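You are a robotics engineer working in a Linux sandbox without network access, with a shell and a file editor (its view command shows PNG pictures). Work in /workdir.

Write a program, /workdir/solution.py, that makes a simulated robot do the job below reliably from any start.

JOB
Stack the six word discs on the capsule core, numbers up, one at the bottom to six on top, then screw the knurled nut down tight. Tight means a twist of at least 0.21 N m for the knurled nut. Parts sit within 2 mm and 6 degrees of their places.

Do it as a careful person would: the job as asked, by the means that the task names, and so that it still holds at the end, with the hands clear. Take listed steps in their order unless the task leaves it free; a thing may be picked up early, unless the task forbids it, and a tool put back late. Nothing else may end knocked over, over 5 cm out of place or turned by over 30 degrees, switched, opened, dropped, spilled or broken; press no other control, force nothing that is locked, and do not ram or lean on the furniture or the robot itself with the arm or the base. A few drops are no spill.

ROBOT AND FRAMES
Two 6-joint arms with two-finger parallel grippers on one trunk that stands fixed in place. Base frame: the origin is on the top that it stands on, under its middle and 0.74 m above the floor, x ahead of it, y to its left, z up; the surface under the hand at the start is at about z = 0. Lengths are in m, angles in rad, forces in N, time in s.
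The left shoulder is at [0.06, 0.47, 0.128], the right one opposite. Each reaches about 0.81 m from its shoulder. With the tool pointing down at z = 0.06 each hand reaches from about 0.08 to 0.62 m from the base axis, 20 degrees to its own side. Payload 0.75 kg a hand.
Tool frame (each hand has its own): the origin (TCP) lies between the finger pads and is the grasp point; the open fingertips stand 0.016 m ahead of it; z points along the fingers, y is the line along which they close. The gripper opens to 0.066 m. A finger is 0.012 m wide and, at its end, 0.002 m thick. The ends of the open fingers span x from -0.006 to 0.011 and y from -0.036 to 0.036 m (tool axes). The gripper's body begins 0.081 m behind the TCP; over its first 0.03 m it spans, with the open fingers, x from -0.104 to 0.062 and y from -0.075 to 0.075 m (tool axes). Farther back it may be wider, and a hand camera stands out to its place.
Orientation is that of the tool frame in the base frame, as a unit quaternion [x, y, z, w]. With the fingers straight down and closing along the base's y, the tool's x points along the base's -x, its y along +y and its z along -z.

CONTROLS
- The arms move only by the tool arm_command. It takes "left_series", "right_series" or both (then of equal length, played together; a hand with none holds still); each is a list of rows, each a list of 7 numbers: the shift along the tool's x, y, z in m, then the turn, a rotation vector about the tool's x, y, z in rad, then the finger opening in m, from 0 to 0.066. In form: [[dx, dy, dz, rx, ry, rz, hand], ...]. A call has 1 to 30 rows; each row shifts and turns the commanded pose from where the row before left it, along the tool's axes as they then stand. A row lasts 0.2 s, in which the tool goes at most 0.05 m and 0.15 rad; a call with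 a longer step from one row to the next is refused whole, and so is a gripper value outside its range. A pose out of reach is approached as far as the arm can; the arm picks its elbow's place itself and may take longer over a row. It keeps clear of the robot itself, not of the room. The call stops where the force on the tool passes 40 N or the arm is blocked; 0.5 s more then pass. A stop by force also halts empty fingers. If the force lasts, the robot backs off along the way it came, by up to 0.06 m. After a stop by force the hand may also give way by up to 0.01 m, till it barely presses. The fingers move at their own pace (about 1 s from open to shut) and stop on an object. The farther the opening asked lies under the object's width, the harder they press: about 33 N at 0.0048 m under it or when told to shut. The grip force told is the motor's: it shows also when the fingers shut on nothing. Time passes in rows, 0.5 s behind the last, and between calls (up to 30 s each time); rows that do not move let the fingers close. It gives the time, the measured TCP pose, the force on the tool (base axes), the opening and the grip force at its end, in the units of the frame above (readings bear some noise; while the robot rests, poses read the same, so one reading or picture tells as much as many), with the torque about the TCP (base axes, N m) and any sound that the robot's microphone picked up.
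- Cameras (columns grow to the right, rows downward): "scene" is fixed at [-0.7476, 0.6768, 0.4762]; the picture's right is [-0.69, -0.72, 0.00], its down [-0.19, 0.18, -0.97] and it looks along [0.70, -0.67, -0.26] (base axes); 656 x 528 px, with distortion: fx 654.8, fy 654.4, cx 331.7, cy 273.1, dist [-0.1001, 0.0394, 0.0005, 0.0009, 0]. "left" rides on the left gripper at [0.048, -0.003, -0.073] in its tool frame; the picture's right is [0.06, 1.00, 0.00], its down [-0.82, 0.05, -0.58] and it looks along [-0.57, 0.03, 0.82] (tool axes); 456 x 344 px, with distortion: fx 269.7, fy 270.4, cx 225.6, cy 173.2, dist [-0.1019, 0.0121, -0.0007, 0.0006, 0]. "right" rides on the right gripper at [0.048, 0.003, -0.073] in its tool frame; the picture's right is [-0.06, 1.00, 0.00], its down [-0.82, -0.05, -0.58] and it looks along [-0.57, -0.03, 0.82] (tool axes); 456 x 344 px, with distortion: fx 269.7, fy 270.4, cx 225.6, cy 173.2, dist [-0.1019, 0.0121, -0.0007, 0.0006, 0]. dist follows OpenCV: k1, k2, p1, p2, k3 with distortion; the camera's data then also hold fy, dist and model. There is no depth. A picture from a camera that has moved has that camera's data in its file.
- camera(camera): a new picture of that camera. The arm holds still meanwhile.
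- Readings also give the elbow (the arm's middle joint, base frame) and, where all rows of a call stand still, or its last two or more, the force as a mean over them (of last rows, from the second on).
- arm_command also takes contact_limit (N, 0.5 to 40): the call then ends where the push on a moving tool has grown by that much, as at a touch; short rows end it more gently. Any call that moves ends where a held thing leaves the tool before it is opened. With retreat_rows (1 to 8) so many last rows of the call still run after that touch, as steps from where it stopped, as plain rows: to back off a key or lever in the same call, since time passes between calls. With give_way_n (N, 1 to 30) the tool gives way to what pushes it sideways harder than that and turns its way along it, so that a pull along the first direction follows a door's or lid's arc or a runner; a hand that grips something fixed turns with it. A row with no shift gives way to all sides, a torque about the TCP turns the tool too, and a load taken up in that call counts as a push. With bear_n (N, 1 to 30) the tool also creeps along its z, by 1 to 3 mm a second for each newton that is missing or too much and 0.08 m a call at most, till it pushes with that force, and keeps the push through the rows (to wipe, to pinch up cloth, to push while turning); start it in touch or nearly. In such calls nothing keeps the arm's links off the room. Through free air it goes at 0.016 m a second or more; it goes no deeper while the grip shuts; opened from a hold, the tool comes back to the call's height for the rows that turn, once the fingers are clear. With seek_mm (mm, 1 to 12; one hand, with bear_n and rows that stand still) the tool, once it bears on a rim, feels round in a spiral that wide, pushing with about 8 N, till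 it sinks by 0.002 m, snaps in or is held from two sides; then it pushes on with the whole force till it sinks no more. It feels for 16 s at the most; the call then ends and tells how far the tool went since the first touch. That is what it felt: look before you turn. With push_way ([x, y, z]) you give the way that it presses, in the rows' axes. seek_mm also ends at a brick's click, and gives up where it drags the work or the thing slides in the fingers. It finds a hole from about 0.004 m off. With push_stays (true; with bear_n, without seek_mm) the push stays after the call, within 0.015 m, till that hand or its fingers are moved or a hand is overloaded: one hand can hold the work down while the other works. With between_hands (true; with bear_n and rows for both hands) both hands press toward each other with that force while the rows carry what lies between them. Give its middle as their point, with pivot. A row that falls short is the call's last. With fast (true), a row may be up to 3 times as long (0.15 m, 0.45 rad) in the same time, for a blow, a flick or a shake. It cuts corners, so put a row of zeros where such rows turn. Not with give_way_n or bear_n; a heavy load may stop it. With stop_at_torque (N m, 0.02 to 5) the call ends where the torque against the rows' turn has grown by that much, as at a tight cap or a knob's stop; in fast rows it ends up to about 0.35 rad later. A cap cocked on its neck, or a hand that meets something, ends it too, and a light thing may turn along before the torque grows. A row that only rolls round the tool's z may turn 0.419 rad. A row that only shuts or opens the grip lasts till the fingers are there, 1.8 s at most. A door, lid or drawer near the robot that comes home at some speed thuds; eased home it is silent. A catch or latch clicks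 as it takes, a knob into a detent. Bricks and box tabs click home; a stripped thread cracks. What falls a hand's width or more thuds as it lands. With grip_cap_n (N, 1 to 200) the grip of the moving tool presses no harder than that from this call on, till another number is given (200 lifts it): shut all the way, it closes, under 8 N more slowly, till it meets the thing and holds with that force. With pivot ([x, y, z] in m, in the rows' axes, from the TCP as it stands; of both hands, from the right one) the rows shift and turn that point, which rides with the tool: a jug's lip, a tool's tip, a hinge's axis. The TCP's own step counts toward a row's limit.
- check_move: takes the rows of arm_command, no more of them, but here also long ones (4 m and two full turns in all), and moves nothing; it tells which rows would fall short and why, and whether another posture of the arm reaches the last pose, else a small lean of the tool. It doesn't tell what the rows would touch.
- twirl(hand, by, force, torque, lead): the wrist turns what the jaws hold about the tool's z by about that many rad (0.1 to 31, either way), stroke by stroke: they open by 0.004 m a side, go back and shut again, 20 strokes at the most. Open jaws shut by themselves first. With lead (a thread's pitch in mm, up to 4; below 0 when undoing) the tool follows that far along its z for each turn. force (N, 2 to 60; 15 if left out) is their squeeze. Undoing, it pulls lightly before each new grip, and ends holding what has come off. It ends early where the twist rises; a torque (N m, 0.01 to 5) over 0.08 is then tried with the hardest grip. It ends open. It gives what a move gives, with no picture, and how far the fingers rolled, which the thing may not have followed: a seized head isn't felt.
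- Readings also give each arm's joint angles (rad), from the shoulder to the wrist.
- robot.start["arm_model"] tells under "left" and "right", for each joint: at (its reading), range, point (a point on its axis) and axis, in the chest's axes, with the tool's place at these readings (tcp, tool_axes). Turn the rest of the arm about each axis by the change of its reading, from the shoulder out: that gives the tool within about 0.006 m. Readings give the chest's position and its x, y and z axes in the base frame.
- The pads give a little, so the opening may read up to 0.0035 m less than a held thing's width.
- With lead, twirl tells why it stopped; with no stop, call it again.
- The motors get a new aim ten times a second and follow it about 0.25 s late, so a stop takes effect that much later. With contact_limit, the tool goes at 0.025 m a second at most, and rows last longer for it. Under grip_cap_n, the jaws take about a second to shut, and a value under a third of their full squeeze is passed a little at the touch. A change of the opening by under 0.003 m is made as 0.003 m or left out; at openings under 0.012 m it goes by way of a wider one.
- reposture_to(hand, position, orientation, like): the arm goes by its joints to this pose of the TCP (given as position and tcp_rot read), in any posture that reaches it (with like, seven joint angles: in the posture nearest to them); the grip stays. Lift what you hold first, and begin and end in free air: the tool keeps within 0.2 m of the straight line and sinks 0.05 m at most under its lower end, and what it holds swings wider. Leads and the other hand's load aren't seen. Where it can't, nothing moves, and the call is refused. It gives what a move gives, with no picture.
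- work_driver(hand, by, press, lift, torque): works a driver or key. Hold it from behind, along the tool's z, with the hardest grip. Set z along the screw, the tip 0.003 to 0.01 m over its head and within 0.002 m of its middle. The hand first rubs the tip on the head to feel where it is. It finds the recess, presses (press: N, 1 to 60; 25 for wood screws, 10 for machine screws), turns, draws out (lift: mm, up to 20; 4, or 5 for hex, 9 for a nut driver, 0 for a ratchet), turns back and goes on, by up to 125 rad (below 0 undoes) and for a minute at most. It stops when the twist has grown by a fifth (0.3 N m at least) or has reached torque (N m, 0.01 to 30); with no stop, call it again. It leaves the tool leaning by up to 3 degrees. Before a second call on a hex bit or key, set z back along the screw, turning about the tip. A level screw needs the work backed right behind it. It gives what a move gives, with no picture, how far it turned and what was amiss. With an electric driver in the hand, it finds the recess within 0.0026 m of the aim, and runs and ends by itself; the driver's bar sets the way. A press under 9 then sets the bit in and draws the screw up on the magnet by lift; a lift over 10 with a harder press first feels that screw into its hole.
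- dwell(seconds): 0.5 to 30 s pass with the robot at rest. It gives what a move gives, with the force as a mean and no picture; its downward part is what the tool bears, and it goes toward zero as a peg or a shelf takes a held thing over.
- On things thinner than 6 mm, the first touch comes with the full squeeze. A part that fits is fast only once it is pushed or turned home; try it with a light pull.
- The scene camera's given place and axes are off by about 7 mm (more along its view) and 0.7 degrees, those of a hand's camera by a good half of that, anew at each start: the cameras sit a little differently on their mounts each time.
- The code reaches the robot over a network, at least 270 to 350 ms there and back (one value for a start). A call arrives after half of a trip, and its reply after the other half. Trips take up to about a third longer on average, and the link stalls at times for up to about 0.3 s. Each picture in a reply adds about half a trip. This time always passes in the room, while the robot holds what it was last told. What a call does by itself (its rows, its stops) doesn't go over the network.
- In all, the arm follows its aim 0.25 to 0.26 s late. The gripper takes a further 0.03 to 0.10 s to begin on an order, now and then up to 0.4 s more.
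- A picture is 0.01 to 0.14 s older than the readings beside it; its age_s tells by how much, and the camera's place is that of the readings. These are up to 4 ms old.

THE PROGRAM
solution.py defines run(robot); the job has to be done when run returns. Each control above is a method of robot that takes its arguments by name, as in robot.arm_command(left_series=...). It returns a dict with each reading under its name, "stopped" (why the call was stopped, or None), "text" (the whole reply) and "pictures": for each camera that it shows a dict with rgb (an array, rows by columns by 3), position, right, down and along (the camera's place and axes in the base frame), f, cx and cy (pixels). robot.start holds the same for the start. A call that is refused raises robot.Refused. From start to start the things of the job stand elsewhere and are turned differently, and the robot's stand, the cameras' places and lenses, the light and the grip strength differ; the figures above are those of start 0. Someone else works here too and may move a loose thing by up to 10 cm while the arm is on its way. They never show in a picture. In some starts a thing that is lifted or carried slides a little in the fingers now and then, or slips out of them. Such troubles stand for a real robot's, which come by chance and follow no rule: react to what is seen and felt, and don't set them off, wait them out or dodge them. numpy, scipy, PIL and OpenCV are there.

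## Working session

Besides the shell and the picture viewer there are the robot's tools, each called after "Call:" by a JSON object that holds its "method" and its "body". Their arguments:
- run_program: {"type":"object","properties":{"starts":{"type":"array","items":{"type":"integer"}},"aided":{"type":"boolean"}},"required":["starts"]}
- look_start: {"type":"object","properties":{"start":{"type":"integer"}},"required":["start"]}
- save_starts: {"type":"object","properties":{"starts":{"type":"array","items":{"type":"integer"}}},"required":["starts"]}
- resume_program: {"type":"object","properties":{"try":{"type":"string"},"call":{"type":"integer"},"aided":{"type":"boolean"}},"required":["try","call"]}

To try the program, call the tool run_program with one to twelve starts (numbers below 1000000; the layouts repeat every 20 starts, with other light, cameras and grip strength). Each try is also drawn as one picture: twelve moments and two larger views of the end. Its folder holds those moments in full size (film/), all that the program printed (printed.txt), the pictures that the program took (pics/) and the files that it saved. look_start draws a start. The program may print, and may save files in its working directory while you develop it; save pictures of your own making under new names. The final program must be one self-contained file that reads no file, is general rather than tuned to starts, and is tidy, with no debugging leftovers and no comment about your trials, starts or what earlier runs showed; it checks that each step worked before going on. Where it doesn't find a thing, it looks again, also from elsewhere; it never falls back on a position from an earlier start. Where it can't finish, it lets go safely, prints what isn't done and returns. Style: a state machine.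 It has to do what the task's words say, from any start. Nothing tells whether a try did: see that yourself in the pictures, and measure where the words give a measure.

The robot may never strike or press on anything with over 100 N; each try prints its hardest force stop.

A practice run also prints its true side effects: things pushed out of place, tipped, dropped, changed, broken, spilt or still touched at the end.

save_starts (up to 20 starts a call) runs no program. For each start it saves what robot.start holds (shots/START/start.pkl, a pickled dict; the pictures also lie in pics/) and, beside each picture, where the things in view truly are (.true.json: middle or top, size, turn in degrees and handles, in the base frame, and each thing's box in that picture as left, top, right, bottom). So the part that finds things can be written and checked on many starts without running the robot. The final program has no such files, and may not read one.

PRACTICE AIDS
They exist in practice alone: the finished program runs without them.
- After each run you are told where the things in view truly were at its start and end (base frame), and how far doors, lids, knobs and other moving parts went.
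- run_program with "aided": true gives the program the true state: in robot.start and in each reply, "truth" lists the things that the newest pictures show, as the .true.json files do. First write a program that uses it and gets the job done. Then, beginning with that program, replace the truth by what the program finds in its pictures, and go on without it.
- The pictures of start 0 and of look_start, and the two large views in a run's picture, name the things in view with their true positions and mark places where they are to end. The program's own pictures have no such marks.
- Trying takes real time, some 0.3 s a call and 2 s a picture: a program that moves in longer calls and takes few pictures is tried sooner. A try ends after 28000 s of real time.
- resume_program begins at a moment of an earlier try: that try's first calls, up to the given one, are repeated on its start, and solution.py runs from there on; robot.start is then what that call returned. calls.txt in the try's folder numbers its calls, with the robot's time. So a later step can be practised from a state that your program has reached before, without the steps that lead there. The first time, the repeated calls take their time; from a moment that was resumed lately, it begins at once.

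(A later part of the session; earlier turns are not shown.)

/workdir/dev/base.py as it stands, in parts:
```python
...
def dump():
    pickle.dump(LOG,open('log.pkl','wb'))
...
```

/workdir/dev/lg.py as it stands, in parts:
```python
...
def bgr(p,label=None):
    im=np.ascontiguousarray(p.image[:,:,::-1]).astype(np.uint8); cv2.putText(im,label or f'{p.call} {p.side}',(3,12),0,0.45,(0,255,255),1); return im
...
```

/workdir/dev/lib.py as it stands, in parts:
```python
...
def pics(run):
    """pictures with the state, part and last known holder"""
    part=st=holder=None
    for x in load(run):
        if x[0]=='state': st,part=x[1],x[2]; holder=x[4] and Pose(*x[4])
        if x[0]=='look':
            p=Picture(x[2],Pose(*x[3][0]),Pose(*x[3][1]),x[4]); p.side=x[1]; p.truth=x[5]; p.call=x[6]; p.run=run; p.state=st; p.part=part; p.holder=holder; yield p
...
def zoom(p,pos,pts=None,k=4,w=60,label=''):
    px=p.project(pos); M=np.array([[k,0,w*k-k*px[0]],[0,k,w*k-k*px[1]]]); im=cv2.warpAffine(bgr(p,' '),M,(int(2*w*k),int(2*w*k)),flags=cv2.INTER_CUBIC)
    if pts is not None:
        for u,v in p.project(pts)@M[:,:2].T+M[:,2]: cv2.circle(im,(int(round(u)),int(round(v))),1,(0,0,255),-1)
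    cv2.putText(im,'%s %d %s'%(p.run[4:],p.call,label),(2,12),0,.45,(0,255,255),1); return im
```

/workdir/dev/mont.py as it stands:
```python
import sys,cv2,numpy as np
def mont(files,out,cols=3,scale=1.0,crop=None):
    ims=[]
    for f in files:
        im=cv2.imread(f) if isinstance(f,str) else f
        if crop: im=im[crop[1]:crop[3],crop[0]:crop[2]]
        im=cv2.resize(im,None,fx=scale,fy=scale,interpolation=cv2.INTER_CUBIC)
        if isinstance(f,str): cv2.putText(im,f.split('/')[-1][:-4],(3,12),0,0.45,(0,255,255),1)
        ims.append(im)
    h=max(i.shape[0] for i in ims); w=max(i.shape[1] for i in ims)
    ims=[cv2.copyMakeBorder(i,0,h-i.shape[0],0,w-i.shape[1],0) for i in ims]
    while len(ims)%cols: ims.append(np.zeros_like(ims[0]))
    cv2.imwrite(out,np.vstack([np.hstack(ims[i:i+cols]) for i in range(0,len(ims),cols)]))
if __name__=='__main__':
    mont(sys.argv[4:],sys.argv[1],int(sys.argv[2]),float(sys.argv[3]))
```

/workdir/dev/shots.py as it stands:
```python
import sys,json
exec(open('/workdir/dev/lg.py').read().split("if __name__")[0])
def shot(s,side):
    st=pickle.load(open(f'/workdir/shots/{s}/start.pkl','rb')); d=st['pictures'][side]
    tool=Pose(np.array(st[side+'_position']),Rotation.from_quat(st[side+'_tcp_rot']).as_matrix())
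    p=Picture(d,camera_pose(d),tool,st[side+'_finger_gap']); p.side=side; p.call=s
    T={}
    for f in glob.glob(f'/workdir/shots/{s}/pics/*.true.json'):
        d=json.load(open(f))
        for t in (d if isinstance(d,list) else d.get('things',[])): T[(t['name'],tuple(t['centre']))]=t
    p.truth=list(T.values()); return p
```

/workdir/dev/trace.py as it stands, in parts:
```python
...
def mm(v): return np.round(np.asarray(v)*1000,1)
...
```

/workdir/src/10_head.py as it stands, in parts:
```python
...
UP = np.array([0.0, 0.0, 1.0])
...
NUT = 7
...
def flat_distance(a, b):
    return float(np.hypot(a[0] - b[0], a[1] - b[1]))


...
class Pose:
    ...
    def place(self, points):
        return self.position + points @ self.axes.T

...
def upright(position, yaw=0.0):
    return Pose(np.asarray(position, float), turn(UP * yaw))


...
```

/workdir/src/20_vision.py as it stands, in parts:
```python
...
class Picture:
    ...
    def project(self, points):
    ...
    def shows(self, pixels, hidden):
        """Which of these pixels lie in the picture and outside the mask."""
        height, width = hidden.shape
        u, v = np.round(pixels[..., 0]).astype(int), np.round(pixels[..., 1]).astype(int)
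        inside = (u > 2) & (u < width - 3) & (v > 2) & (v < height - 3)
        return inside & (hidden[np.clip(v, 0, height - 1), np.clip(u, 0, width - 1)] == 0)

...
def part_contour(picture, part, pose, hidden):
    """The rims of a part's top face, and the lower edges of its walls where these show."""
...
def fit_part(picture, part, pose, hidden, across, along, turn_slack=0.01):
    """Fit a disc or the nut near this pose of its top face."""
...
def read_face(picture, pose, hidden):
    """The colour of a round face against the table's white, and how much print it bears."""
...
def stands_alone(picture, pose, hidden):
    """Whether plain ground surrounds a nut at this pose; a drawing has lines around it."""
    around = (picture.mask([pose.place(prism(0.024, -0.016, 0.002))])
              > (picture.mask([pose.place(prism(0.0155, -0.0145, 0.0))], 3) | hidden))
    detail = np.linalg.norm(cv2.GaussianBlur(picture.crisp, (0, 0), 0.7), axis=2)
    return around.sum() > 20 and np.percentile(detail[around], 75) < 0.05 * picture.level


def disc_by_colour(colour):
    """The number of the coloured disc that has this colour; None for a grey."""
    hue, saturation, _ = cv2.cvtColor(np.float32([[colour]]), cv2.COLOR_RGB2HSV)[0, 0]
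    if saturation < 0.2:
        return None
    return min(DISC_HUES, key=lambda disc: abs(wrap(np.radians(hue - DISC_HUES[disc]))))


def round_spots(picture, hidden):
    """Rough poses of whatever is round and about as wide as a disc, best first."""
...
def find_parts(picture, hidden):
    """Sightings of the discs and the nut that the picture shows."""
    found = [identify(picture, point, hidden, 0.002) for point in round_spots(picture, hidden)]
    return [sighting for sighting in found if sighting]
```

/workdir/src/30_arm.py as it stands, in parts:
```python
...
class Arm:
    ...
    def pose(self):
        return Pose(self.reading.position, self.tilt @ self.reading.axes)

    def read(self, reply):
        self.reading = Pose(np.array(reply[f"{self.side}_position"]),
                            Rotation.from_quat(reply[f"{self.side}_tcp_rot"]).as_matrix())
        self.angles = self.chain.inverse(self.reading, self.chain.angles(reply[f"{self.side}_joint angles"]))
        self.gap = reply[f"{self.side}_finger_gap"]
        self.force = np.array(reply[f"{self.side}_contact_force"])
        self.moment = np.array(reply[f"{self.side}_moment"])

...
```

Call:
{"method": "resume_program", "body": {"try": "019_start5", "call": 406, "aided": true}}

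```text
start 5: the program ran to its end; ended at 658 s after 93 calls; force stops 0; side effects: none; picture: runs/020_start5/film.png
truly, at the start (base frame, m): word disc middle [0.208, -0.022, 0.019], turned -44.0 degrees; word disc middle [0.29, -0.045, 0.019], turned -62.0 degrees; word disc middle [0.179, 0.03, 0.019], turned -53.0 degrees; word disc middle [0.231, 0.06, 0.019], turned -80.0 degrees; word disc middle [0.238, -0.074, 0.019], turned -35.0 degrees; word disc middle [0.26, 0.008, 0.019], turned -71.0 degrees; knurled nut middle [0.372, -0.236, 0.007], turned 162.0 degrees; disc stand middle [0.234, -0.007, 0.01], turned -60.0 degrees; capsule core middle [0.285, -0.15, 0.028], turned -90.0 degrees; capsule leaflet middle [0.525, -0.24, 0.133], turned -97.0 degrees
truly, at the end (base frame, m): word disc middle [0.285, -0.15, 0.024], turned -44.0 degrees; word disc middle [0.285, -0.15, 0.026], turned -58.0 degrees; word disc middle [0.285, -0.15, 0.029], turned -48.0 degrees; word disc middle [0.285, -0.15, 0.032], turned -79.0 degrees; word disc middle [0.285, -0.15, 0.035], turned -37.0 degrees; word disc middle [0.285, -0.15, 0.038], turned -75.0 degrees; knurled nut middle [0.285, -0.15, 0.047], turned -138.0 degrees; capsule core middle [0.285, -0.15, 0.028], turned -90.0 degrees; disc stand middle [0.234, -0.008, 0.01], turned -61.0 degrees; capsule leaflet middle [0.525, -0.24, 0.133], turned -97.0 degrees
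] M [ 6. -1. 27.]
   [63] roll q7 -2.313 lead 0.019 at [ 284.6 -147.4   58.6] F [4.6 4.2 0.4] M [ 4. -6. 15.]
   [64] roll q7 -2.278 lead 0.024 at [ 285.1 -147.6   58.7] F [ 3.7  3.5 -0.4] M [ 6. -5. 20.]
   [65] roll q7 -2.251 lead 0.037 at [ 285.1 -147.8   58.8] F [1.4 0.5 0. ] M [ 27. -31.  27.]
      nut-core -48.0 core -92.0
   [67] roll q7 -2.196 lead 0.022 at [ 285.8 -148.    58.6] F [4.7 2.6 0.4] M [  4. -15.  13.]
   [68] roll q7 -2.152 lead 0.019 at [ 285.7 -148.1   58.6] F [ 3.3  2.3 -0.2] M [ 10. -13.  15.]
   [69] roll q7 -2.123 lead 0.030 at [ 285.4 -148.1   58.6] F [3.8 3.3 0.4] M [  5. -13.  21.]
   [70] roll q7 -2.085 lead 0.031 at [ 285.3 -147.9   58.8] F [ 3.8  2.  -0.4] M [-3.  0. 24.]
      nut-core -48.0 core -92.0
   [72] roll q7 -2.043 lead 0.030 at [ 284.9 -147.8   58.8] F [ 1.4  0.5 -0.4] M [ 21. -19.  21.]
   [73] roll q7 -2.011 lead 0.038 at [ 284.9 -147.8   58.9] F [ 4.5  4.1 -0.9] M [ 3. -2. 30.]
   [74] roll q7 -1.957 lead 0.023 at [ 285.4 -148.1   58.9] F [4.4 4.6 1.4] M [-5.  5. 16.]
   [75] roll q7 -1.914 lead 0.020 at [ 285.8 -148.6   58.9] F [4.6 2.2 0.3] M [ 0. -2. 10.]
      nut-core -49.0 core -91.0
   [77] roll q7 -1.862 lead 0.008 at [ 286.5 -149.1   58.7] F [3.5 0.7 0. ] M [ 17. -14.   3.]
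   [78] roll q7 -1.828 lead 0.014 at [ 286.7 -149.3   58.8] F [ 3.8 -0.4  1.4] M [11. -9.  3.]
   [79] roll q7 -1.790 lead 0.016 at [ 287.1 -149.4   59.1] F [ 3.4 -0.3  0.9] M [ 10. -11.   9.]
   [80] roll q7 -1.754 lead 0.020 at [ 287.4 -149.6   59.2] F [3.4 0.  0.9] M [13. -7. 13.]
      nut-core -48.0 core -91.0
   [82] roll q7 -1.710 lead 0.016 at [ 288.1 -150.3   59.3] F [ 3.7 -2.3  1.7] M [11. -4. -6.]
   [83] roll q7 -1.653 lead -0.001 at [ 288.3 -151.3   59.2] F [ 2.8 -1.8  1.1] M [  9. -14.  -4.]
   [84] roll q7 -1.607 lead -0.007 at [ 289.1 -151.9   59.4] F [ 3.5 -4.6  1.2] M [16. -6. -8.]
   [85] roll q7 -1.584 lead 0.010 at [ 289.5 -152.3   59.5] F [ 3.3 -3.3  3. ] M [ -1. -11.   1.]
      nut-core -48.0 core -90.0
   [87] roll q7 -1.539 lead 0.005 at [ 289.4 -152.9   59.5] F [ 2.  -3.2 -0.3] M [ 16. -19.   1.]
   [88] roll q7 -1.494 lead -0.000 at [ 289.5 -153.4   59.6] F [ 3.9 -3.1  2.3] M [-12.  11.  -4.]
   [89] roll q7 -1.475 lead 0.021 at [ 289.6 -153.7   59.7] F [ 3.4 -2.1  3.8] M [-16.  -1.  10.]
   [90] roll q7 -1.423 lead 0.009 at [ 290.  -154.3   59.9] F [ 5.2 -0.2  4.6] M [-23.   8.   6.]
      nut-core -48.0 core -90.0
   [92] grip 66 gap 65.9 force 0.0 at [ 281.5 -148.    60.1]
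nut-core -48.0 core -90.0
```

```bash
cd /workdir; cut -c1-250 runs/020_start5/printed.txt | head -70
```

```text
[{'name': 'knurled nut', 'centre': [0.285, -0.151, 0.047], 'size': [0.028, 0.028, 0.014], 'yaw': -123.0, 'tilt': 1, 'foot_top_z': [0.04, 0.054]}, {'name': 'capsule core', 'centre': [0.285, -0.15, 0.028], 'size': [0.027, 0.031, 0.04], 'yaw': -88.0, 't
   [3] grip 66 gap 65.9 force 0.1 at [ 279.9 -145.8   57.1]
   [3] settle True miss [-0.7  0.3 -0.3] F [ 0.5  1.1 -0.2]
   [4] roll q7 -2.702 lead -0.003 at [ 279.5 -145.8   57.1] F [ 0.5  0.8 -0.5] M [-2. -2.  5.]
   [5] holder s0.62 v0.79 [ 280.8 -145.6   -1.5] ax [0. 0.]
   [5] nut s0.94 v1.00 marks 0.059 in holder [ 1.2 -1.7 54.9]  disc [ 285 -150   38] y-72 t0 | nut [ 285 -150   47] y-124 t0 | core [ 285 -150   28] y-89 t0
   [6] settle True miss [ 0.4  0.7 -1.8] F [ 1.2  2.2 -1.6]
   [7] grip 0 gap 27.2 force 20.8 at [ 280.7 -148.3   57.2]
   [8] roll q7 -2.678 lead 0.008 at [ 280.8 -148.1   57.2] F [-1.1 -2.   0. ] M [ 14. -16.  -1.]
   [9] roll q7 -2.652 lead 0.021 at [ 280.7 -148.1   57.2] F [-1.5 -1.   0.3] M [25. -2. 12.]
   [10] roll q7 -2.621 lead 0.031 at [ 280.7 -148.    57.2] F [-0.3 -1.  -0.3] M [ 8. -8. 25.]
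   [11] roll q7 -2.574 lead 0.024 at [ 280.7 -147.9   57.3] F [ 0.1 -1.1 -0.7] M [ 7. -6. 22.]
      nut-core -35.0 core -93.0
   [13] roll q7 -2.535 lead 0.025 at [ 280.6 -147.8   57.3] F [-0.9 -1.4 -1.3] M [10. -7. 18.]
   [14] roll q7 -2.495 lead 0.024 at [ 280.6 -147.8   57.3] F [ 0.8 -0.1 -0.3] M [-2.  0. 18.]
   [15] roll q7 -2.443 lead 0.012 at [ 280.5 -147.5   57.7] F [0.6 1.4 0.9] M [6. 9. 8.]
   [16] roll q7 -2.408 lead 0.018 at [ 280.5 -147.4   57.7] F [-0.3 -1.   0.1] M [ 1.  0. 16.]
      nut-core -37.0 core -92.0
   [18] roll q7 -2.374 lead 0.024 at [ 280.5 -147.4   57.7] F [ 0.   0.1 -0.1] M [-1.  2.  9.]
   [19] roll q7 -2.332 lead 0.022 at [ 280.7 -147.3   57.7] F [-0.9 -0.1 -0.5] M [ 0. -4. 11.]
   [20] roll q7 -2.298 lead 0.027 at [ 280.7 -147.3   57.7] F [-1.9 -2.   0.2] M [20.  7. 17.]
   [21] roll q7 -2.267 lead 0.036 at [ 280.6 -147.2   57.8] F [-0.7 -1.   0.2] M [ 14. -12.  26.]
      nut-core -37.0 core -93.0
   [23] roll q7 -2.227 lead 0.037 at [ 280.6 -147.1   57.8] F [-0.4  0.  -0.3] M [ 8. -2. 27.]
   [24] roll q7 -2.183 lead 0.033 at [ 280.4 -147.1   57.8] F [-1.  -1.8 -0.3] M [25. -2. 24.]
   [25] roll q7 -2.152 lead 0.042 at [ 280.3 -147.    57.8] F [-0.7 -0.1 -0.7] M [10. -3. 33.]
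   [26] roll q7 -2.111 lead 0.041 at [ 280.3 -147.1   57.7] F [ 2.1  3.4 -0.3] M [-5.  8. 31.]
      nut-core -43.0 core -93.0
   [28] roll q7 -2.070 lead 0.039 at [ 280.  -147.    57.7] F [ 2.1  4.  -0.8] M [-6.  9. 26.]
   [29] roll q7 -2.020 lead 0.030 at [ 279.8 -146.9   57.7] F [0.4 1.8 1.2] M [14.  5. 18.]
   [30] roll q7 -1.984 lead 0.033 at [ 279.6 -146.9   57.6] F [ 2.   3.3 -0.7] M [-1.  4. 23.]
   [31] roll q7 -1.938 lead 0.028 at [ 279.5 -146.8   57.6] F [-0.6  1.2  0.6] M [ 9. 12. 19.]
      nut-core -43.0 core -93.0
   [33] roll q7 -1.890 lead 0.019 at [ 279.4 -146.6   57.6] F [-0.8  0.2  0.3] M [14.  6. 15.]
   [34] roll q7 -1.861 lead 0.031 at [ 279.7 -146.6   57.7] F [ 0.8  1.8 -0.5] M [-7.  6. 18.]
   [35] roll q7 -1.809 lead 0.018 at [ 279.8 -146.6   57.7] F [ 1.   3.5 -0.2] M [ 3. 12. 14.]
   [36] roll q7 -1.769 lead 0.019 at [ 279.6 -146.4   57.7] F [ 0.8  2.4 -0.3] M [ 9.  4. 10.]
      nut-core -45.0 core -92.0
   [38] roll q7 -1.721 lead 0.010 at [ 279.5 -146.1   57.8] F [ 0.8  3.3 -0.3] M [0. 9. 5.]
   [39] roll q7 -1.679 lead 0.009 at [ 279.6 -146.    57.8] F [1.6 2.7 1.1] M [ 1. 15.  5.]
   [40] roll q7 -1.652 lead 0.022 at [ 279.5 -145.8   57.8] F [1.8 3.3 0.1] M [-9.  6. 20.]
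   [41] roll q7 -1.612 lead 0.021 at [ 279.2 -145.6   57.8] F [ 1.6  3.6 -0.4] M [ 8. 10. 13.]
      nut-core -45.0 core -92.0
   [43] roll q7 -1.574 lead 0.024 at [ 278.7 -145.1   57.8] F [ 1.7  3.5 -0.1] M [10. 14. 18.]
   [44] roll q7 -1.542 lead 0.031 at [ 278.4 -144.8   57.8] F [0.2 1.3 0.2] M [15.  7. 26.]
   [45] roll q7 -1.508 lead 0.037 at [ 278.5 -144.6   57.9] F [ 1.2  3.2 -0.8] M [-5.  5. 33.]
   [46] roll q7 -1.468 lead 0.038 at [ 278.9 -144.7   57.9] F [-0.6  0.8 -0.8] M [ 36. -19.  23.]
      nut-core -45.0 core -93.0
   [48] grip 66 gap 65.9 force 0.0 at [ 281.7 -147.1   58. ]
   [48] settle True miss [ 2.8 -2.4  0.1] F [2.5 3.7 1.3]
   [49] roll q7 -2.697 lead 0.003 at [ 281.5 -147.7   58.2] F [ 1.1  1.3 -1.3] M [ 8. -7.  3.]
   [50] holder s0.69 v0.81 [ 280.7 -145.1   -1.1] ax [0. 0.]
   [50] nut s0.94 v1.00 marks 0.053 in holder [ 1.2 -1.8 54.9]  disc [ 285 -150   38] y-76 t0 | nut [ 285 -150   47] y-137 t0 | core [ 285 -150   28] y-92 t0
   [50] settle True miss [ 0.4 -0.3 -1.2] F [ 1.1  1.3 -1.3]
   [51] grip 0 gap 26.7 force 21.2 at [ 281.2 -148.    58.3]
   [52] roll q7 -2.677 lead 0.023 at [ 280.9 -148.    58. ] F [ 1.   0.1 -0.2] M [23. -3. 14.]
   [53] roll q7 -2.650 lead 0.037 at [ 281.1 -147.9   58.1] F [1.9 0.9 0.2] M [-11.   6.  28.]
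   [54] roll q7 -2.621 lead 0.048 at [ 281.3 -147.7   58.1] F [3.  2.8 0.3] M [-9.  8. 38.]
   [55] roll q7 -2.580 lead 0.046 at [ 281.7 -147.6   58.3] F [ 3.5  3.6 -0.4] M [-17.  12.  32.]
      nut-core -46.0 core -93.0
   [57] roll q7 -2.532 lead 0.039 at [ 282.2 -147.4   58.3] F [3.3 4.6 1.5] M [-13.  11.  28.]
   [58] roll q7 -2.499 lead 0.045 at [ 282.6 -147.4   58.4] F [2.2 2.  0.5] M [ 6. -4. 35.]
   [59] roll q7 -2.450 lead 0.036 at [ 283.  -147.4   58.5] F [3.3 2.8 1.6] M [ 3. -8. 30.]
   [60] roll q7 -2.412 lead 0.038 at [ 283.2 -147.1   58.1] F [3.9 2.2 0.3] M [ 9. -8. 29.]
      nut-core -47.0 core -93.0
   [62] roll q7 -2.369 lead 0.035 at [ 283.7 -147.1   58.2] F [ 3.   4.  -0.1] M [ 6. -1. 27.]
   [63] roll q7 -2.313 lead 0.019 at [ 284.6 -147.4   58.6] F [4.6 4.2 0.4] M [ 4. -6. 15.]
   [64] roll q7 -2.278 lead 0.024 at [ 285.1 -147.6   58.7] F [ 3.7  3.5 -0.4] M [ 6. -5. 20.]
   [65] roll q7 -2.251 lead 0.037 at [ 285.1 -147.8   58.8] F [1.4 0.5 0. ] M [ 27. -31.  27.]
      nut-core -48.0 core -92.0
```

```bash
cd /workdir; awk '/== FIND_PART part 7/{f=1} f' runs/019_start7/printed.txt | grep -v "^   \[[0-9]*\] [lr] ->" | cut -c1-200 | head -90; cat dev/lg.py; cat dev/lib.py
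```

```text
== FIND_PART part 7 [253] t 357.6 cpu 17
   [255] note 
   [257] note 
   [260] note 7[ 234 -357   18]
   [262] note 7[ 241 -355   21]
   [264] holder s0.87 v1.00 [232.6 -99.5   0.6] ax [ 0.  -0.3] tilt [0.9 0.2 0. ]
   [264] note 7[180  19  19] 7[256  27  27]
   [264] arm right lean 0.00 target [ 241.4 -355.2   20.6]
== PICK part 7 [264] t 377.0 cpu 20
   [266] note 
PICK, the knurled nut: it does not show where it was seen before
== RECOVER part 7 [266] t 381.8 cpu 20
   [267] grip 66 gap 65.8 force 0.1 at [ 243.1 -352.8   77.5]
== FIND_PART part 7 [267] t 383.9 cpu 20
   [269] note 7[ 234 -357   14]
   [271] note 7[ 243 -358   27]
   [271] arm right lean 0.00 target [ 243.1 -357.5   26.7]
== PICK part 7 [271] t 389.4 cpu 21
   [273] note 
PICK, the knurled nut: it does not show where it was seen before
== RECOVER part 7 [273] t 392.8 cpu 21
   [274] grip 66 gap 65.8 force 0.0 at [ 242.7 -354.1   75.6]
== FIND_PART part 7 [274] t 395.0 cpu 21
   [276] note 
   [278] note 
   [280] note 7[191  30  13] 7[275  50  11]
   [282] note 7[196  33  12]
   [282] arm right lean 0.00 target [195.6  32.9  12. ]
== PICK part 7 [282] t 407.8 cpu 23
   [284] note 
PICK, the knurled nut: it does not show where it was seen before
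== RECOVER part 7 [284] t 411.7 cpu 24
   [285] grip 66 gap 65.8 force 0.0 at [193.6  29.6  72.5]
== FIND_PART part 7 [285] t 414.1 cpu 24
   [288] note 
   [290] note 7[195  53  58]
   [292] note 
   [294] note 7[204  50  39]
   [295] arm right lean 0.00 target [203.6  50.4  38.9]
== PICK part 7 [295] t 438.6 cpu 27
   [297] note 
PICK, the knurled nut: it does not show where it was seen before
== RECOVER part 7 [297] t 444.2 cpu 27
   [298] grip 66 gap 65.8 force 0.1 at [200.2  54.6  74.9]
== FIND_PART part 7 [298] t 446.7 cpu 27
   [301] note 
   [303] note 
   [305] note 
   [307] note 
   [309] note 
   [311] note 
   [314] note 6[241 -64  14] 7[190  28  31]
   [316] note 
   [318] note 
   [320] note 
   [322] note 
   [325] note 
   [327] note 4[463  75  14]
   [329] note 7[182 190  23]
   [331] note 
   [333] note 7[178 188  17]
   [335] holder s0.82 v1.00 [ 234.3 -107.8    0.3] ax [ 0.1 -0.3] tilt [ 0.3  1.7 -0. ]
   [335] note 
   [335] arm left lean 0.16 target [178.1 187.7  16.9]
== PICK part 7 [335] t 518.6 cpu 38
   [337] note 
PICK, the knurled nut: it does not show where it was seen before
== RECOVER part 7 [337] t 523.7 cpu 40
   [338] grip 66 gap 66.0 force 0.1 at [176.9 186.4  73.5]
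== FIND_PART part 7 [338] t 526.5 cpu 40
   [340] note 7[275  43   7]
   [342] note 7[259 198  23] 7[178 184   8]
   [345] holder s0.86 v1.00 [ 232.9 -101.    -0. ] ax [-0.1  0.2] tilt [1.1 0.3 0. ]
   [345] note 7[180  20  17]
   [345] arm right lean 0.00 target [275.4  43.1   6.7]
== PICK part 7 [345] t 539.6 cpu 42
   [347] note 
PICK, the knurled nut: it does not show where it was seen before
== RECOVER part 7 [347] t 544.2 cpu 43
   [348] grip 66 gap 65.8 force 0.1 at [273.9  45.5  72.8]
== FIND_PART part 7 [348] t 547.0 cpu 43
   [348] arm right lean 0.00 target [179.5  20.3  17. ]
== PICK part 7 [348] t 547.0 cpu 43
   [350] note 
PICK, the knurled nut: it does not show where it was seen before
== RECOVER part 7 [350] t 550.3 cpu 43
   [351] grip 66 gap 65.8 force 0.1 at [177.   22.1  76.3]
== FIND_PART part 7 [351] t 552.4 cpu 43
   [353] note 
   [355] note 
import sys,pickle,glob,time; sys.path.insert(0,'/workdir/dev')
exec(''.join(open(f).read() for f in sorted(glob.glob('/workdir/src/*.py'))))
from mont import mont
np.set_printoptions(precision=1,suppress=True,linewidth=220)
def mm(v): return np.round(np.asarray(v)*1000,1)
def load(run):
    f=glob.glob(f'/workdir/runs/{run}*/log.pkl')[0]; return pickle.load(open(f,'rb'))
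def looks(run):
    for x in load(run):
        if x[0]=='look':
            p=Picture(x[2],Pose(*x[3][0]),Pose(*x[3][1]),x[4]); p.side=x[1]; p.truth=x[5]; p.call=x[6]; p.extra=x[7] if len(x)>7 else None; yield p
def bgr(p,label=None):
    im=np.ascontiguousarray(p.image[:,:,::-1]).astype(np.uint8); cv2.putText(im,label or f'{p.call} {p.side}',(3,12),0,0.45,(0,255,255),1); return im
def dots(im,p,pts,col=(0,0,255),s=1):
    for u,v in p.project(pts): cv2.circle(im,(int(round((u+.5)*s-.5)),int(round((v+.5)*s-.5))),0 if s<2 else 1,col,-1)
if __name__=='__main__':
    want=[int(a) for a in sys.argv[2:]]
    ims=[bgr(p) for p in looks(sys.argv[1]) if p.call in want]
    mont(ims,'/workdir/dev/m.png',min(4,len(ims)),1)
exec(open('/workdir/dev/lg.py').read().split("if __name__")[0])
def pics(run):
    """pictures with the state, part and last known holder"""
    part=st=holder=None
    for x in load(run):
        if x[0]=='state': st,part=x[1],x[2]; holder=x[4] and Pose(*x[4])
        if x[0]=='look':
            p=Picture(x[2],Pose(*x[3][0]),Pose(*x[3][1]),x[4]); p.side=x[1]; p.truth=x[5]; p.call=x[6]; p.run=run; p.state=st; p.part=part; p.holder=holder; yield p
def held_sets(run):
    cur=None; out=[]
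    for p in pics(run):
        if 0.02<p.gap<0.032:
            if p.state=='PICK': cur=(p.part,p,[]); out.append(cur)
            elif cur: cur[2].append(p)
    return out
def zoom(p,pos,pts=None,k=4,w=60,label=''):
    px=p.project(pos); M=np.array([[k,0,w*k-k*px[0]],[0,k,w*k-k*px[1]]]); im=cv2.warpAffine(bgr(p,' '),M,(int(2*w*k),int(2*w*k)),flags=cv2.INTER_CUBIC)
    if pts is not None:
        for u,v in p.project(pts)@M[:,:2].T+M[:,2]: cv2.circle(im,(int(round(u)),int(round(v))),1,(0,0,255),-1)
    cv2.putText(im,'%s %d %s'%(p.run[4:],p.call,label),(2,12),0,.45,(0,255,255),1); return im
```

```bash
cd /workdir; cat > dev/f1.py <<'EOF'
exec(open('/workdir/dev/lib.py').read())
ims=[]
for p in pics('019_start7'):
    if p.call in (260,262,264,269,271,280,282,290,314,329,333,340,342,345):
        for s in find_parts(p,p.fingers):
            if s.part==NUT and flat_distance(s.pose.position,p.holder.position)>.02:
                f=fit_part(p,NUT,s.pose,p.fingers,0.002,0.004)
                pts=s.pose.place(part_contour(p,NUT,s.pose,p.fingers)[0])[::4]
                ims.append(zoom(p,s.pose.position,pts,3,45,'%s %.2f'%(mm(s.pose.position).round().astype(int),f.support)))
print(len(ims)); mont(ims[:20],'/workdir/dev/m.png',5,1)
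print([ (p.call,[t['centre'] for t in p.truth if t['name']=='knurled nut']) for p in pics('019_start7') if p.truth and any(t['name']=='knurled nut' for t in p.truth)])
EOF
python dev/f1.py
```

```text
16
[(7, [[0.238, -0.355, 0.007]]), (8, [[0.238, -0.355, 0.007]]), (11, [[0.238, -0.355, 0.007]]), (13, [[0.238, -0.355, 0.007]]), (15, [[0.238, -0.355, 0.007]]), (17, [[0.238, -0.355, 0.007]]), (19, [[0.238, -0.355, 0.007]]), (21, [[0.238, -0.355, 0.007]]), (23, [[0.238, -0.355, 0.007]]), (25, [[0.238, -0.355, 0.007]]), (40, [[0.238, -0.355, 0.007]]), (53, [[0.238, -0.355, 0.007]]), (57, [[0.238, -0.355, 0.007]]), (60, [[0.238, -0.355, 0.007]]), (62, [[0.238, -0.355, 0.007]]), (64, [[0.238, -0.355, 0.007]]), (68, [[0.238, -0.355, 0.007]]), (70, [[0.238, -0.355, 0.007]]), (72, [[0.238, -0.355, 0.007]]), (76, [[0.238, -0.355, 0.007]]), (86, [[0.238, -0.355, 0.007]]), (95, [[0.238, -0.355, 0.007]]), (108, [[0.238, -0.355, 0.007]]), (112, [[0.238, -0.355, 0.007]]), (115, [[0.238, -0.355, 0.007]]), (117, [[0.238, -0.355, 0.007]]), (119, [[0.238, -0.355, 0.007]]), (121, [[0.238, -0.355, 0.007]]), (123, [[0.238, -0.355, 0.007]]), (125, [[0.238, -0.355, 0.007]]), (128, [[0.238, -0.355, 0.007]]), (137, [[0.238, -0.355, 0.007]]), (143, [[0.238, -0.355, 0.007]]), (147, [[0.238, -0.355, 0.007]]), (149, [[0.238, -0.355, 0.007]]), (151, [[0.238, -0.355, 0.007]]), (153, [[0.238, -0.355, 0.007]]), (155, [[0.238, -0.355, 0.007]]), (157, [[0.238, -0.355, 0.007]]), (159, [[0.238, -0.355, 0.007]]), (166, [[0.238, -0.355, 0.007]]), (169, [[0.238, -0.355, 0.007]]), (173, [[0.238, -0.355, 0.007]]), (176, [[0.238, -0.355, 0.007]]), (178, [[0.238, -0.355, 0.007]]), (180, [[0.238, -0.355, 0.007]]), (182, [[0.238, -0.355, 0.007]]), (184, [[0.238, -0.355, 0.007]]), (186, [[0.238, -0.355, 0.007]]), (191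, [[0.238, -0.355, 0.007]]), (199, [[0.238, -0.355, 0.007]]), (203, [[0.238, -0.355, 0.007]]), (206, [[0.238, -0.355, 0.007]]), (208, [[0.238, -0.355, 0.007]]), (210, [[0.238, -0.355, 0.007]]), (217, [[0.238, -0.355, 0.007]]), (219, [[0.238, -0.355, 0.007]]), (221, [[0.238, -0.355, 0.007]]), (227, [[0.238, -0.355, 0.007]]), (236, [[0.238, -0.355, 0.007]]), (246, [[0.238, -0.355, 0.007]]), (249, [[0.238, -0.355, 0.007]]), (253, [[0.238, -0.355, 0.007]]), (255, [[0.238, -0.355, 0.007]]), (257, [[0.238, -0.355, 0.007]]), (260, [[0.238, -0.355, 0.007]]), (262, [[0.238, -0.355, 0.007]]), (264, [[0.238, -0.355, 0.007]]), (266, [[0.238, -0.355, 0.007]]), (269, [[0.238, -0.355, 0.007]]), (271, [[0.238, -0.355, 0.007]]), (273, [[0.238, -0.45, 0.007]]), (276, [[0.238, -0.45, 0.007]]), (278, [[0.238, -0.45, 0.007]]), (280, [[0.238, -0.45, 0.007]]), (282, [[0.238, -0.45, 0.007]]), (284, [[0.238, -0.45, 0.007]]), (288, [[0.238, -0.45, 0.007]]), (290, [[0.238, -0.45, 0.007]]), (292, [[0.238, -0.45, 0.007]]), (294, [[0.238, -0.45, 0.007]]), (297, [[0.238, -0.45, 0.007]]), (301, [[0.238, -0.45, 0.007]]), (303, [[0.238, -0.45, 0.007]]), (305, [[0.238, -0.45, 0.007]]), (307, [[0.238, -0.45, 0.007]]), (309, [[0.238, -0.45, 0.007]]), (311, [[0.238, -0.45, 0.007]]), (314, [[0.238, -0.45, 0.007]]), (316, [[0.238, -0.45, 0.007]]), (318, [[0.238, -0.45, 0.007]]), (320, [[0.238, -0.45, 0.007]]), (322, [[0.238, -0.45, 0.007]]), (325, [[0.238, -0.45, 0.007]]), (327, [[0.238, -0.45, 0.007]]), (329, [[0.238, -0.45, 0.007]]), (331, [[0.238, -0.45, 0.007]]), (333, [[0.238, -0.45, 0.007]]), (335, [[0.238, -0.45, 0.007]]), (337, [[0.238, -0.45, 0.007]]), (340, [[0.238, -0.45, 0.007]]), (342, [[0.238, -0.45, 0.007]]), (345, [[0.238, -0.45, 0.007]]), (347, [[0.238, -0.45, 0.007]]), (350, [[0.238, -0.45, 0.007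]]), (353, [[0.238, -0.45, 0.007]]), (355, [[0.238, -0.45, 0.007]]), (358, [[0.238, -0.45, 0.007]]), (360, [[0.238, -0.45, 0.007]]), (362, [[0.238, -0.45, 0.007]]), (364, [[0.238, -0.45, 0.007]]), (366, [[0.238, -0.45, 0.007]]), (368, [[0.238, -0.45, 0.007]]), (371, [[0.238, -0.45, 0.007]]), (373, [[0.238, -0.45, 0.007]]), (376, [[0.238, -0.45, 0.007]]), (378, [[0.238, -0.45, 0.007]]), (380, [[0.238, -0.45, 0.007]]), (382, [[0.238, -0.45, 0.007]]), (384, [[0.238, -0.45, 0.007]])]
```

View /workdir/dev/m.png

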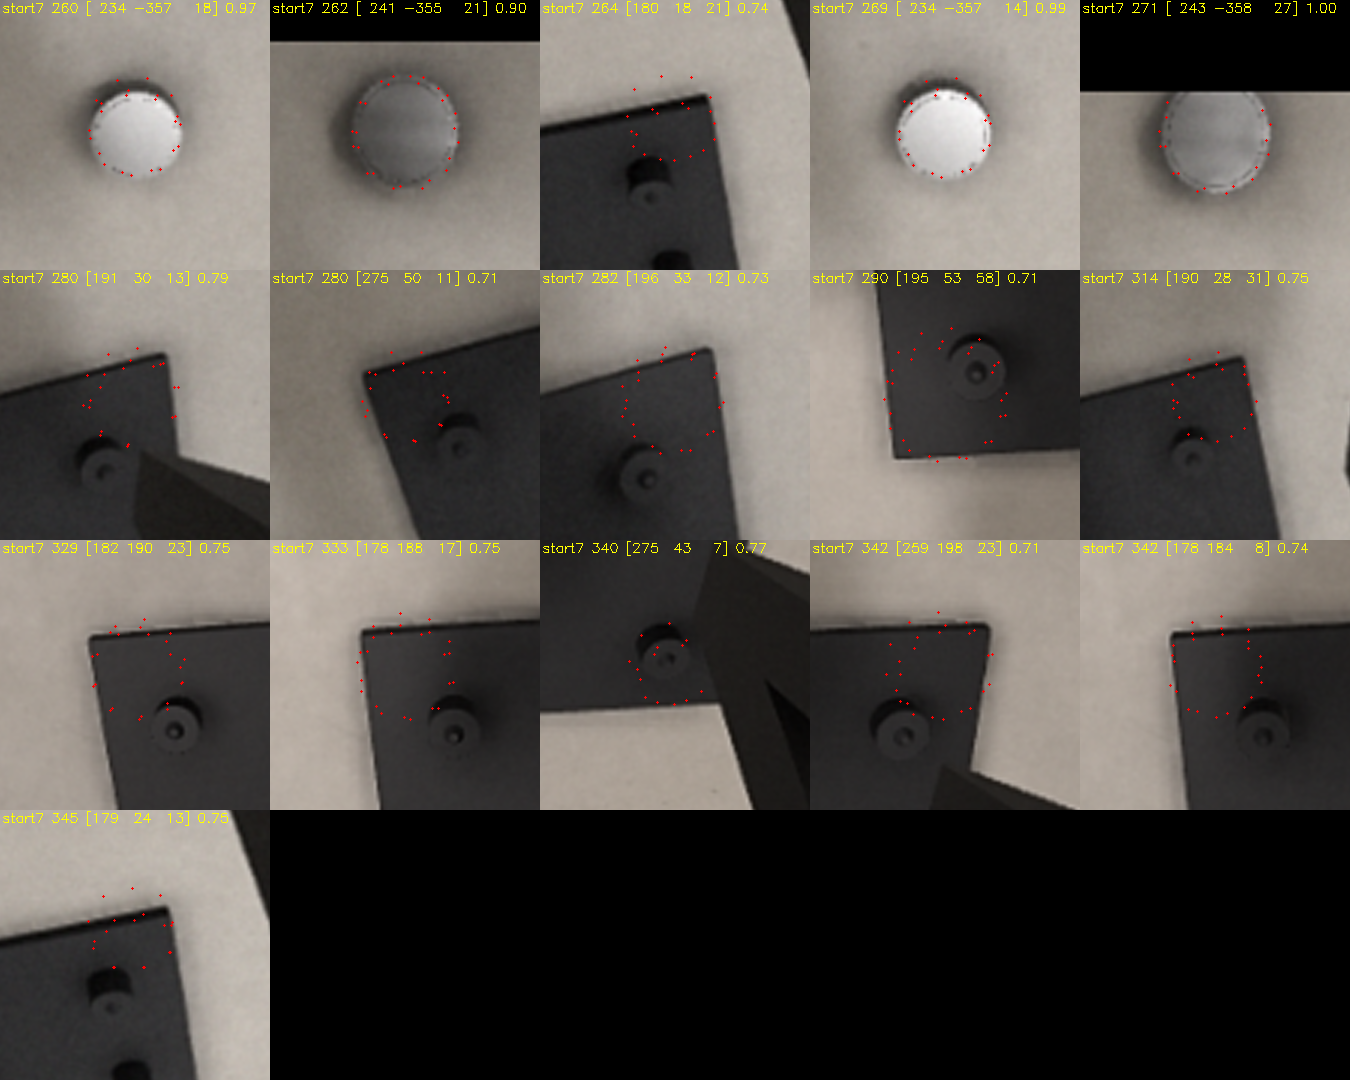

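```bash
cd /workdir; cat > dev/f2.py <<'EOF'
exec(open('/workdir/dev/lib.py').read())
ims=[]
for p in pics('019_start7'):
    if p.call in (255,257,266,273,276,278):
        ims.append(bgr(p))
        if p.call==266:
            print(mm(p.tool.position),mm(round_spots(p,p.fingers)))
            for pt,ac in [(np.array([.2414,-.3552,.0206]),.015)]+[(s,.002) for s in round_spots(p,p.fingers)[:2]]:
                depth=.17*np.linalg.norm(pt-p.camera.position)
                f=fit_part(p,6,upright(pt),p.fingers,ac,depth); print('disc',f.support,f.visible,mm(f.pose.position),np.round(read_face(p,f.pose,p.fingers)[0]*100),read_face(p,f.pose,p.fingers)[1])
                f=fit_part(p,NUT,upright(pt),p.fingers,max(ac,.008),depth); print('nut',f.support,f.visible,mm(f.pose.position),np.round(read_face(p,f.pose,p.fingers)[0]*100),read_face(p,f.pose,p.fingers)[1],stands_alone(p,f.pose,p.fingers))
mont(ims,'/workdir/dev/m.png',3,1)
EOF
python dev/f2.py; cat dev/n2.py; cat dev/c4.py
```

```text
[ 243.7 -352.6   78.2] [[ 241.3 -359.2   14. ]]
disc 0.688 1.0 [ 240.5 -351.    -1. ] [38. 38. 39.] 0.09558066725730896
nut 0.880096435546875 1.0 [ 240.5 -356.9   17.2] [40. 41. 42.] 0.10293833166360855 True
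disc 0.5454545454545454 1.0 [ 241.  -357.1   12.9] [40. 40. 41.] 0.1283499151468277
nut 0.8786543011665344 1.0 [ 240.  -355.7   13.2] [41. 42. 43.] 0.10143550485372543 True
exec(open("/workdir/dev/lib.py").read())
# nut support close up: true place against empty places
ims=[]
for run in sys.argv[1:]:
    for p in pics(run):
        T=[t for t in p.truth or [] if t['name']=='knurled nut']
        if not T or p.part!=NUT: continue
        c=np.array(T[0]['centre'])+UP*.007
        if np.linalg.norm(c-p.tool.position)>.07: continue
        f=fit_part(p,NUT,upright(c),p.fingers,.012,.01)
        e=[fit_part(p,NUT,upright(c+d),p.fingers,.008,.008) for d in([.04,0,0],[-.04,0,0],[0,.04,0],[0,-.04,0])]
        print(run,p.call,p.state,'%.2f'%f.support,mm(f.pose.position-c),' '.join('%.2f/%.1f'%(a.support,a.visible) for a in e))
        if f.support<.8: ims.append(zoom(p,f.pose.position,f.pose.place(part_contour(p,NUT,f.pose,p.fingers)[0][::3]),k=3,w=55,label='%.2f'%f.support))
mont(ims[:15],'/workdir/dev/m.png',5,1)
exec(open('/workdir/dev/shots.py').read())
import time
def oldlooks(run):
    L=pickle.load(open(glob.glob(f'/workdir/runs/{run}*/log.pkl')[0],'rb'))
    for i,(t,r) in enumerate(L):
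        if 'last' in r:
            for h,d in r['pictures'].items():
                if h=='scene': continue
                l=r['last']; tool=Pose(np.array(l[h+'_position']),Rotation.from_quat(l[h+'_tcp_rot']).as_matrix())
                p=Picture(d,camera_pose(d),tool,l[h+'_finger_gap']); p.side=h; p.call=i; p.truth=r.get('truth'); yield p
pics=[('s',shot(s,h)) for s in range(20) for h in('left','right')]
for run in['005_start0','005_start2','005_start3','005_start5']: pics+=[(run,p) for p in oldlooks(run)]
pics+=[('009',p) for p in looks('009') if p.gap>.04]+[('017',p) for p in looks('017') if p.gap>.04 and p.call<40]

ims=[]; t0=time.time()
for tag,p in pics:
    T=[t for t in p.truth or [] if t['name'] in('word disc','knurled nut')]; F=find_parts(p,p.fingers)
    def crop(pos,label,col):
        px=p.project(pos); w=int(.024/p.pixel_size(pos)); k=110/(2*w); M=np.array([[k,0,55-k*px[0]],[0,k,55-k*px[1]]]); im=cv2.warpAffine(bgr(p,' '),M,(110,110),flags=cv2.INTER_CUBIC)
        cv2.putText(im,label,(1,10),0,.36,col,1); cv2.putText(im,'%s %d r%d'%(tag[:3],p.call,100*np.linalg.norm(pos-p.camera.position)),(1,106),0,.36,(0,255,255),1); ims.append(im)
    match=lambda f,t: np.linalg.norm(p.project(np.array(t['centre']))-p.project(f.pose.position))<max(30,.02/p.pixel_size(f.pose.position)) and (t['name']=='knurled nut')==(f.part==NUT)
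    for f in F:
        if not any(match(f,t) for t in T): crop(f.pose.position,'false %d z%d'%(f.part,f.pose.position[2]*1000),(0,0,255))
    for t in T:
        c=np.array(t['centre'])
        if t['name']=='knurled nut' and not any(match(f,t) for f in F) and p.shows(p.project(c)[None],p.fingers)[0] and c[2]<.02: crop(c,'missed',(0,255,0))
print((time.time()-t0)/len(pics)); mont(ims,'/workdir/dev/m.png',15,1)
```

View /workdir/dev/m.png

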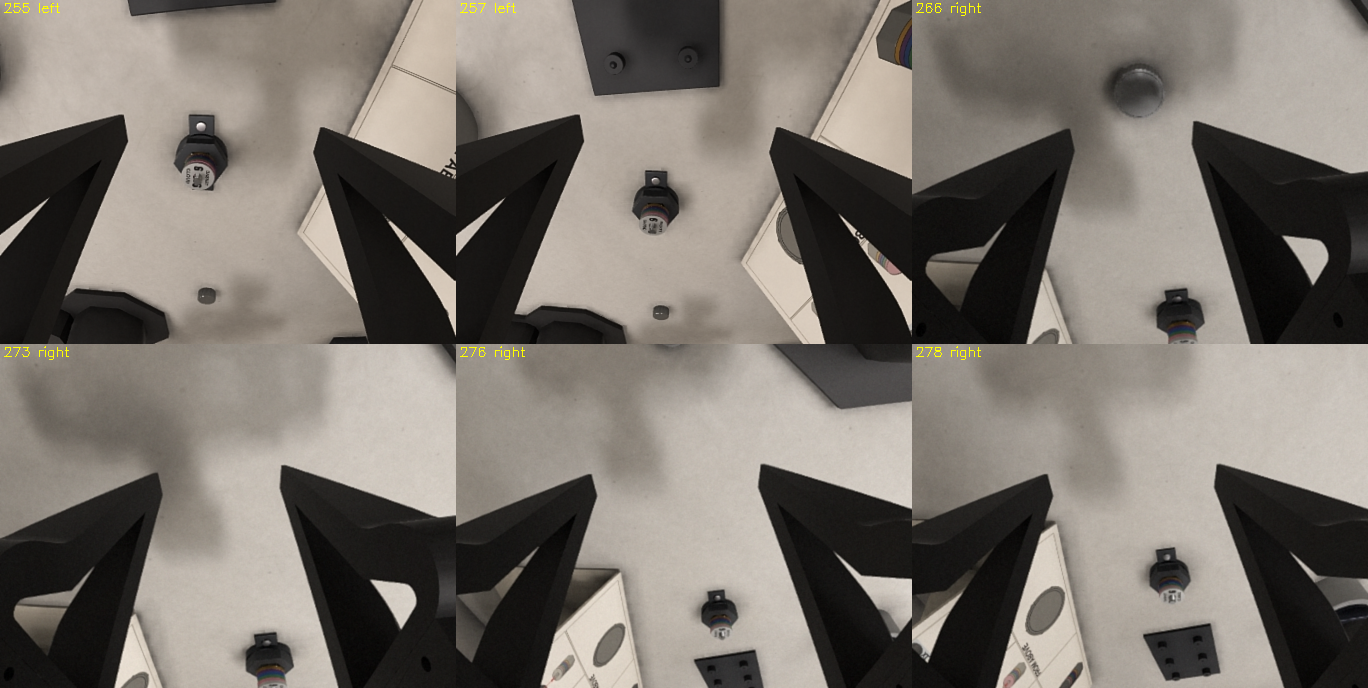

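```bash
cd /workdir; ls runs; cat > dev/f3.py <<'EOF'
exec(open('/workdir/dev/lib.py').read())
import os
rows=[]
runs=[os.path.basename(r) for r in sorted(glob.glob('/workdir/runs/01[789]_*'))]
for run in runs:
    for p in pics(run):
        if not p.truth: continue
        for t in p.truth:
            if t['name'] not in('word disc','knurled nut') or t['tilt']>10: continue
            nut=t['name']=='knurled nut'; c=np.array(t['centre'])+UP*(.007 if nut else .0015)
            if not p.shows(p.project(c)[None],p.fingers)[0]: continue
            r=np.linalg.norm(c-p.camera.position)
            if r>.42: continue
            if not nut:
                if any(flat_distance(o['centre'],c)<.012 and o['centre'][2]>t['centre'][2]+.001 and o['name']!='capsule core' for o in p.truth): continue
                col,_=read_face(p,upright(c),p.fingers)
                if np.ptp(col)/max(col.max(),.01)>.3: continue
            f=fit_part(p,NUT if nut else 6,upright(c),p.fingers,.012+.02*r,.012)
            if f.visible<.5 or f.support<.6: continue
            col,m=read_face(p,f.pose,p.fingers)
            if not nut and disc_by_colour(col): continue
            if (m>0.15 and nut) or 0: print(run,p.call,m)
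            px=p.project(f.pose.position).round().astype(int)
            rows.append((nut,run,p.call,f.pose.position,f.pose.axes,f.support,col,m,r))
pickle.dump(rows,open('/workdir/dev/faces.pkl','wb'))
for nut in(1,0):
    for lo,hi in((0,.12),(.12,.17),(.17,.23),(.23,.3),(.3,.42)):
        R=[x for x in rows if x[0]==nut and lo<x[8]<=hi]
        if R: print(nut,lo,len(R),'marks',np.round(np.percentile([x[7] for x in R],[0,5,50,95,100])*100,1),'support',np.round(np.percentile([x[5] for x in R],[0,5,50])*100),'col',np.round(np.percentile([x[6].max() for x in R],[0,5,50,100])*100))
EOF
time python dev/f3.py
```

```text
002_start1
003_start1
004_start13
005_start0
005_start2
005_start3
005_start5
006_start21
006_start30
007_start21
008_start21
009_start21
010_start21
011_start21
012_start21
013_start21
014_start21
015_start21
016_start21
017_start21
018_start0
018_start13
018_start18
018_start5
019_start0
019_start13
019_start5
019_start7
020_start5
1 0 102 marks [ 2.   3.9  5.4 12.  14.4] support [74. 78. 93.] col [ 22.  25.  77. 164.]
1 0.12 22 marks [ 2.6  2.7  3.9  7.8 10.1] support [78. 81. 86.] col [37. 37. 56. 98.]
1 0.17 34 marks [0.6 1.5 1.9 6.7 7.4] support [94. 95. 98.] col [ 41.  46. 100. 156.]
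1 0.23 41 marks [0.5 0.6 4.5 7.3 8.9] support [76. 88. 96.] col [ 42.  45.  49. 144.]
1 0.3 57 marks [ 0.5  1.4  5.3  9.3 10.4] support [67. 92. 97.] col [ 40.  41.  48. 138.]
0 0 66 marks [32.3 35.1 45.3 53.2 54.7] support [65. 68. 88.] col [36. 37. 55. 76.]
0 0.12 57 marks [25.7 26.9 37.  46.9 53. ] support [60. 63. 87.] col [ 54.  57.  69. 106.]
0 0.17 35 marks [22.3 23.2 26.6 37.5 39.8] support [65. 65. 88.] col [ 57.  60.  76. 116.]
0 0.23 111 marks [16.2 18.9 26.8 37.4 40.2] support [60. 65. 85.] col [ 50.  62.  77. 119.]
0 0.3 119 marks [10.2 11.8 19.9 29.8 55.9] support [60. 65. 81.] col [ 56.  60.  79. 110.]
real	0m56.950s
user	0m59.490s
sys	0m2.280s
```

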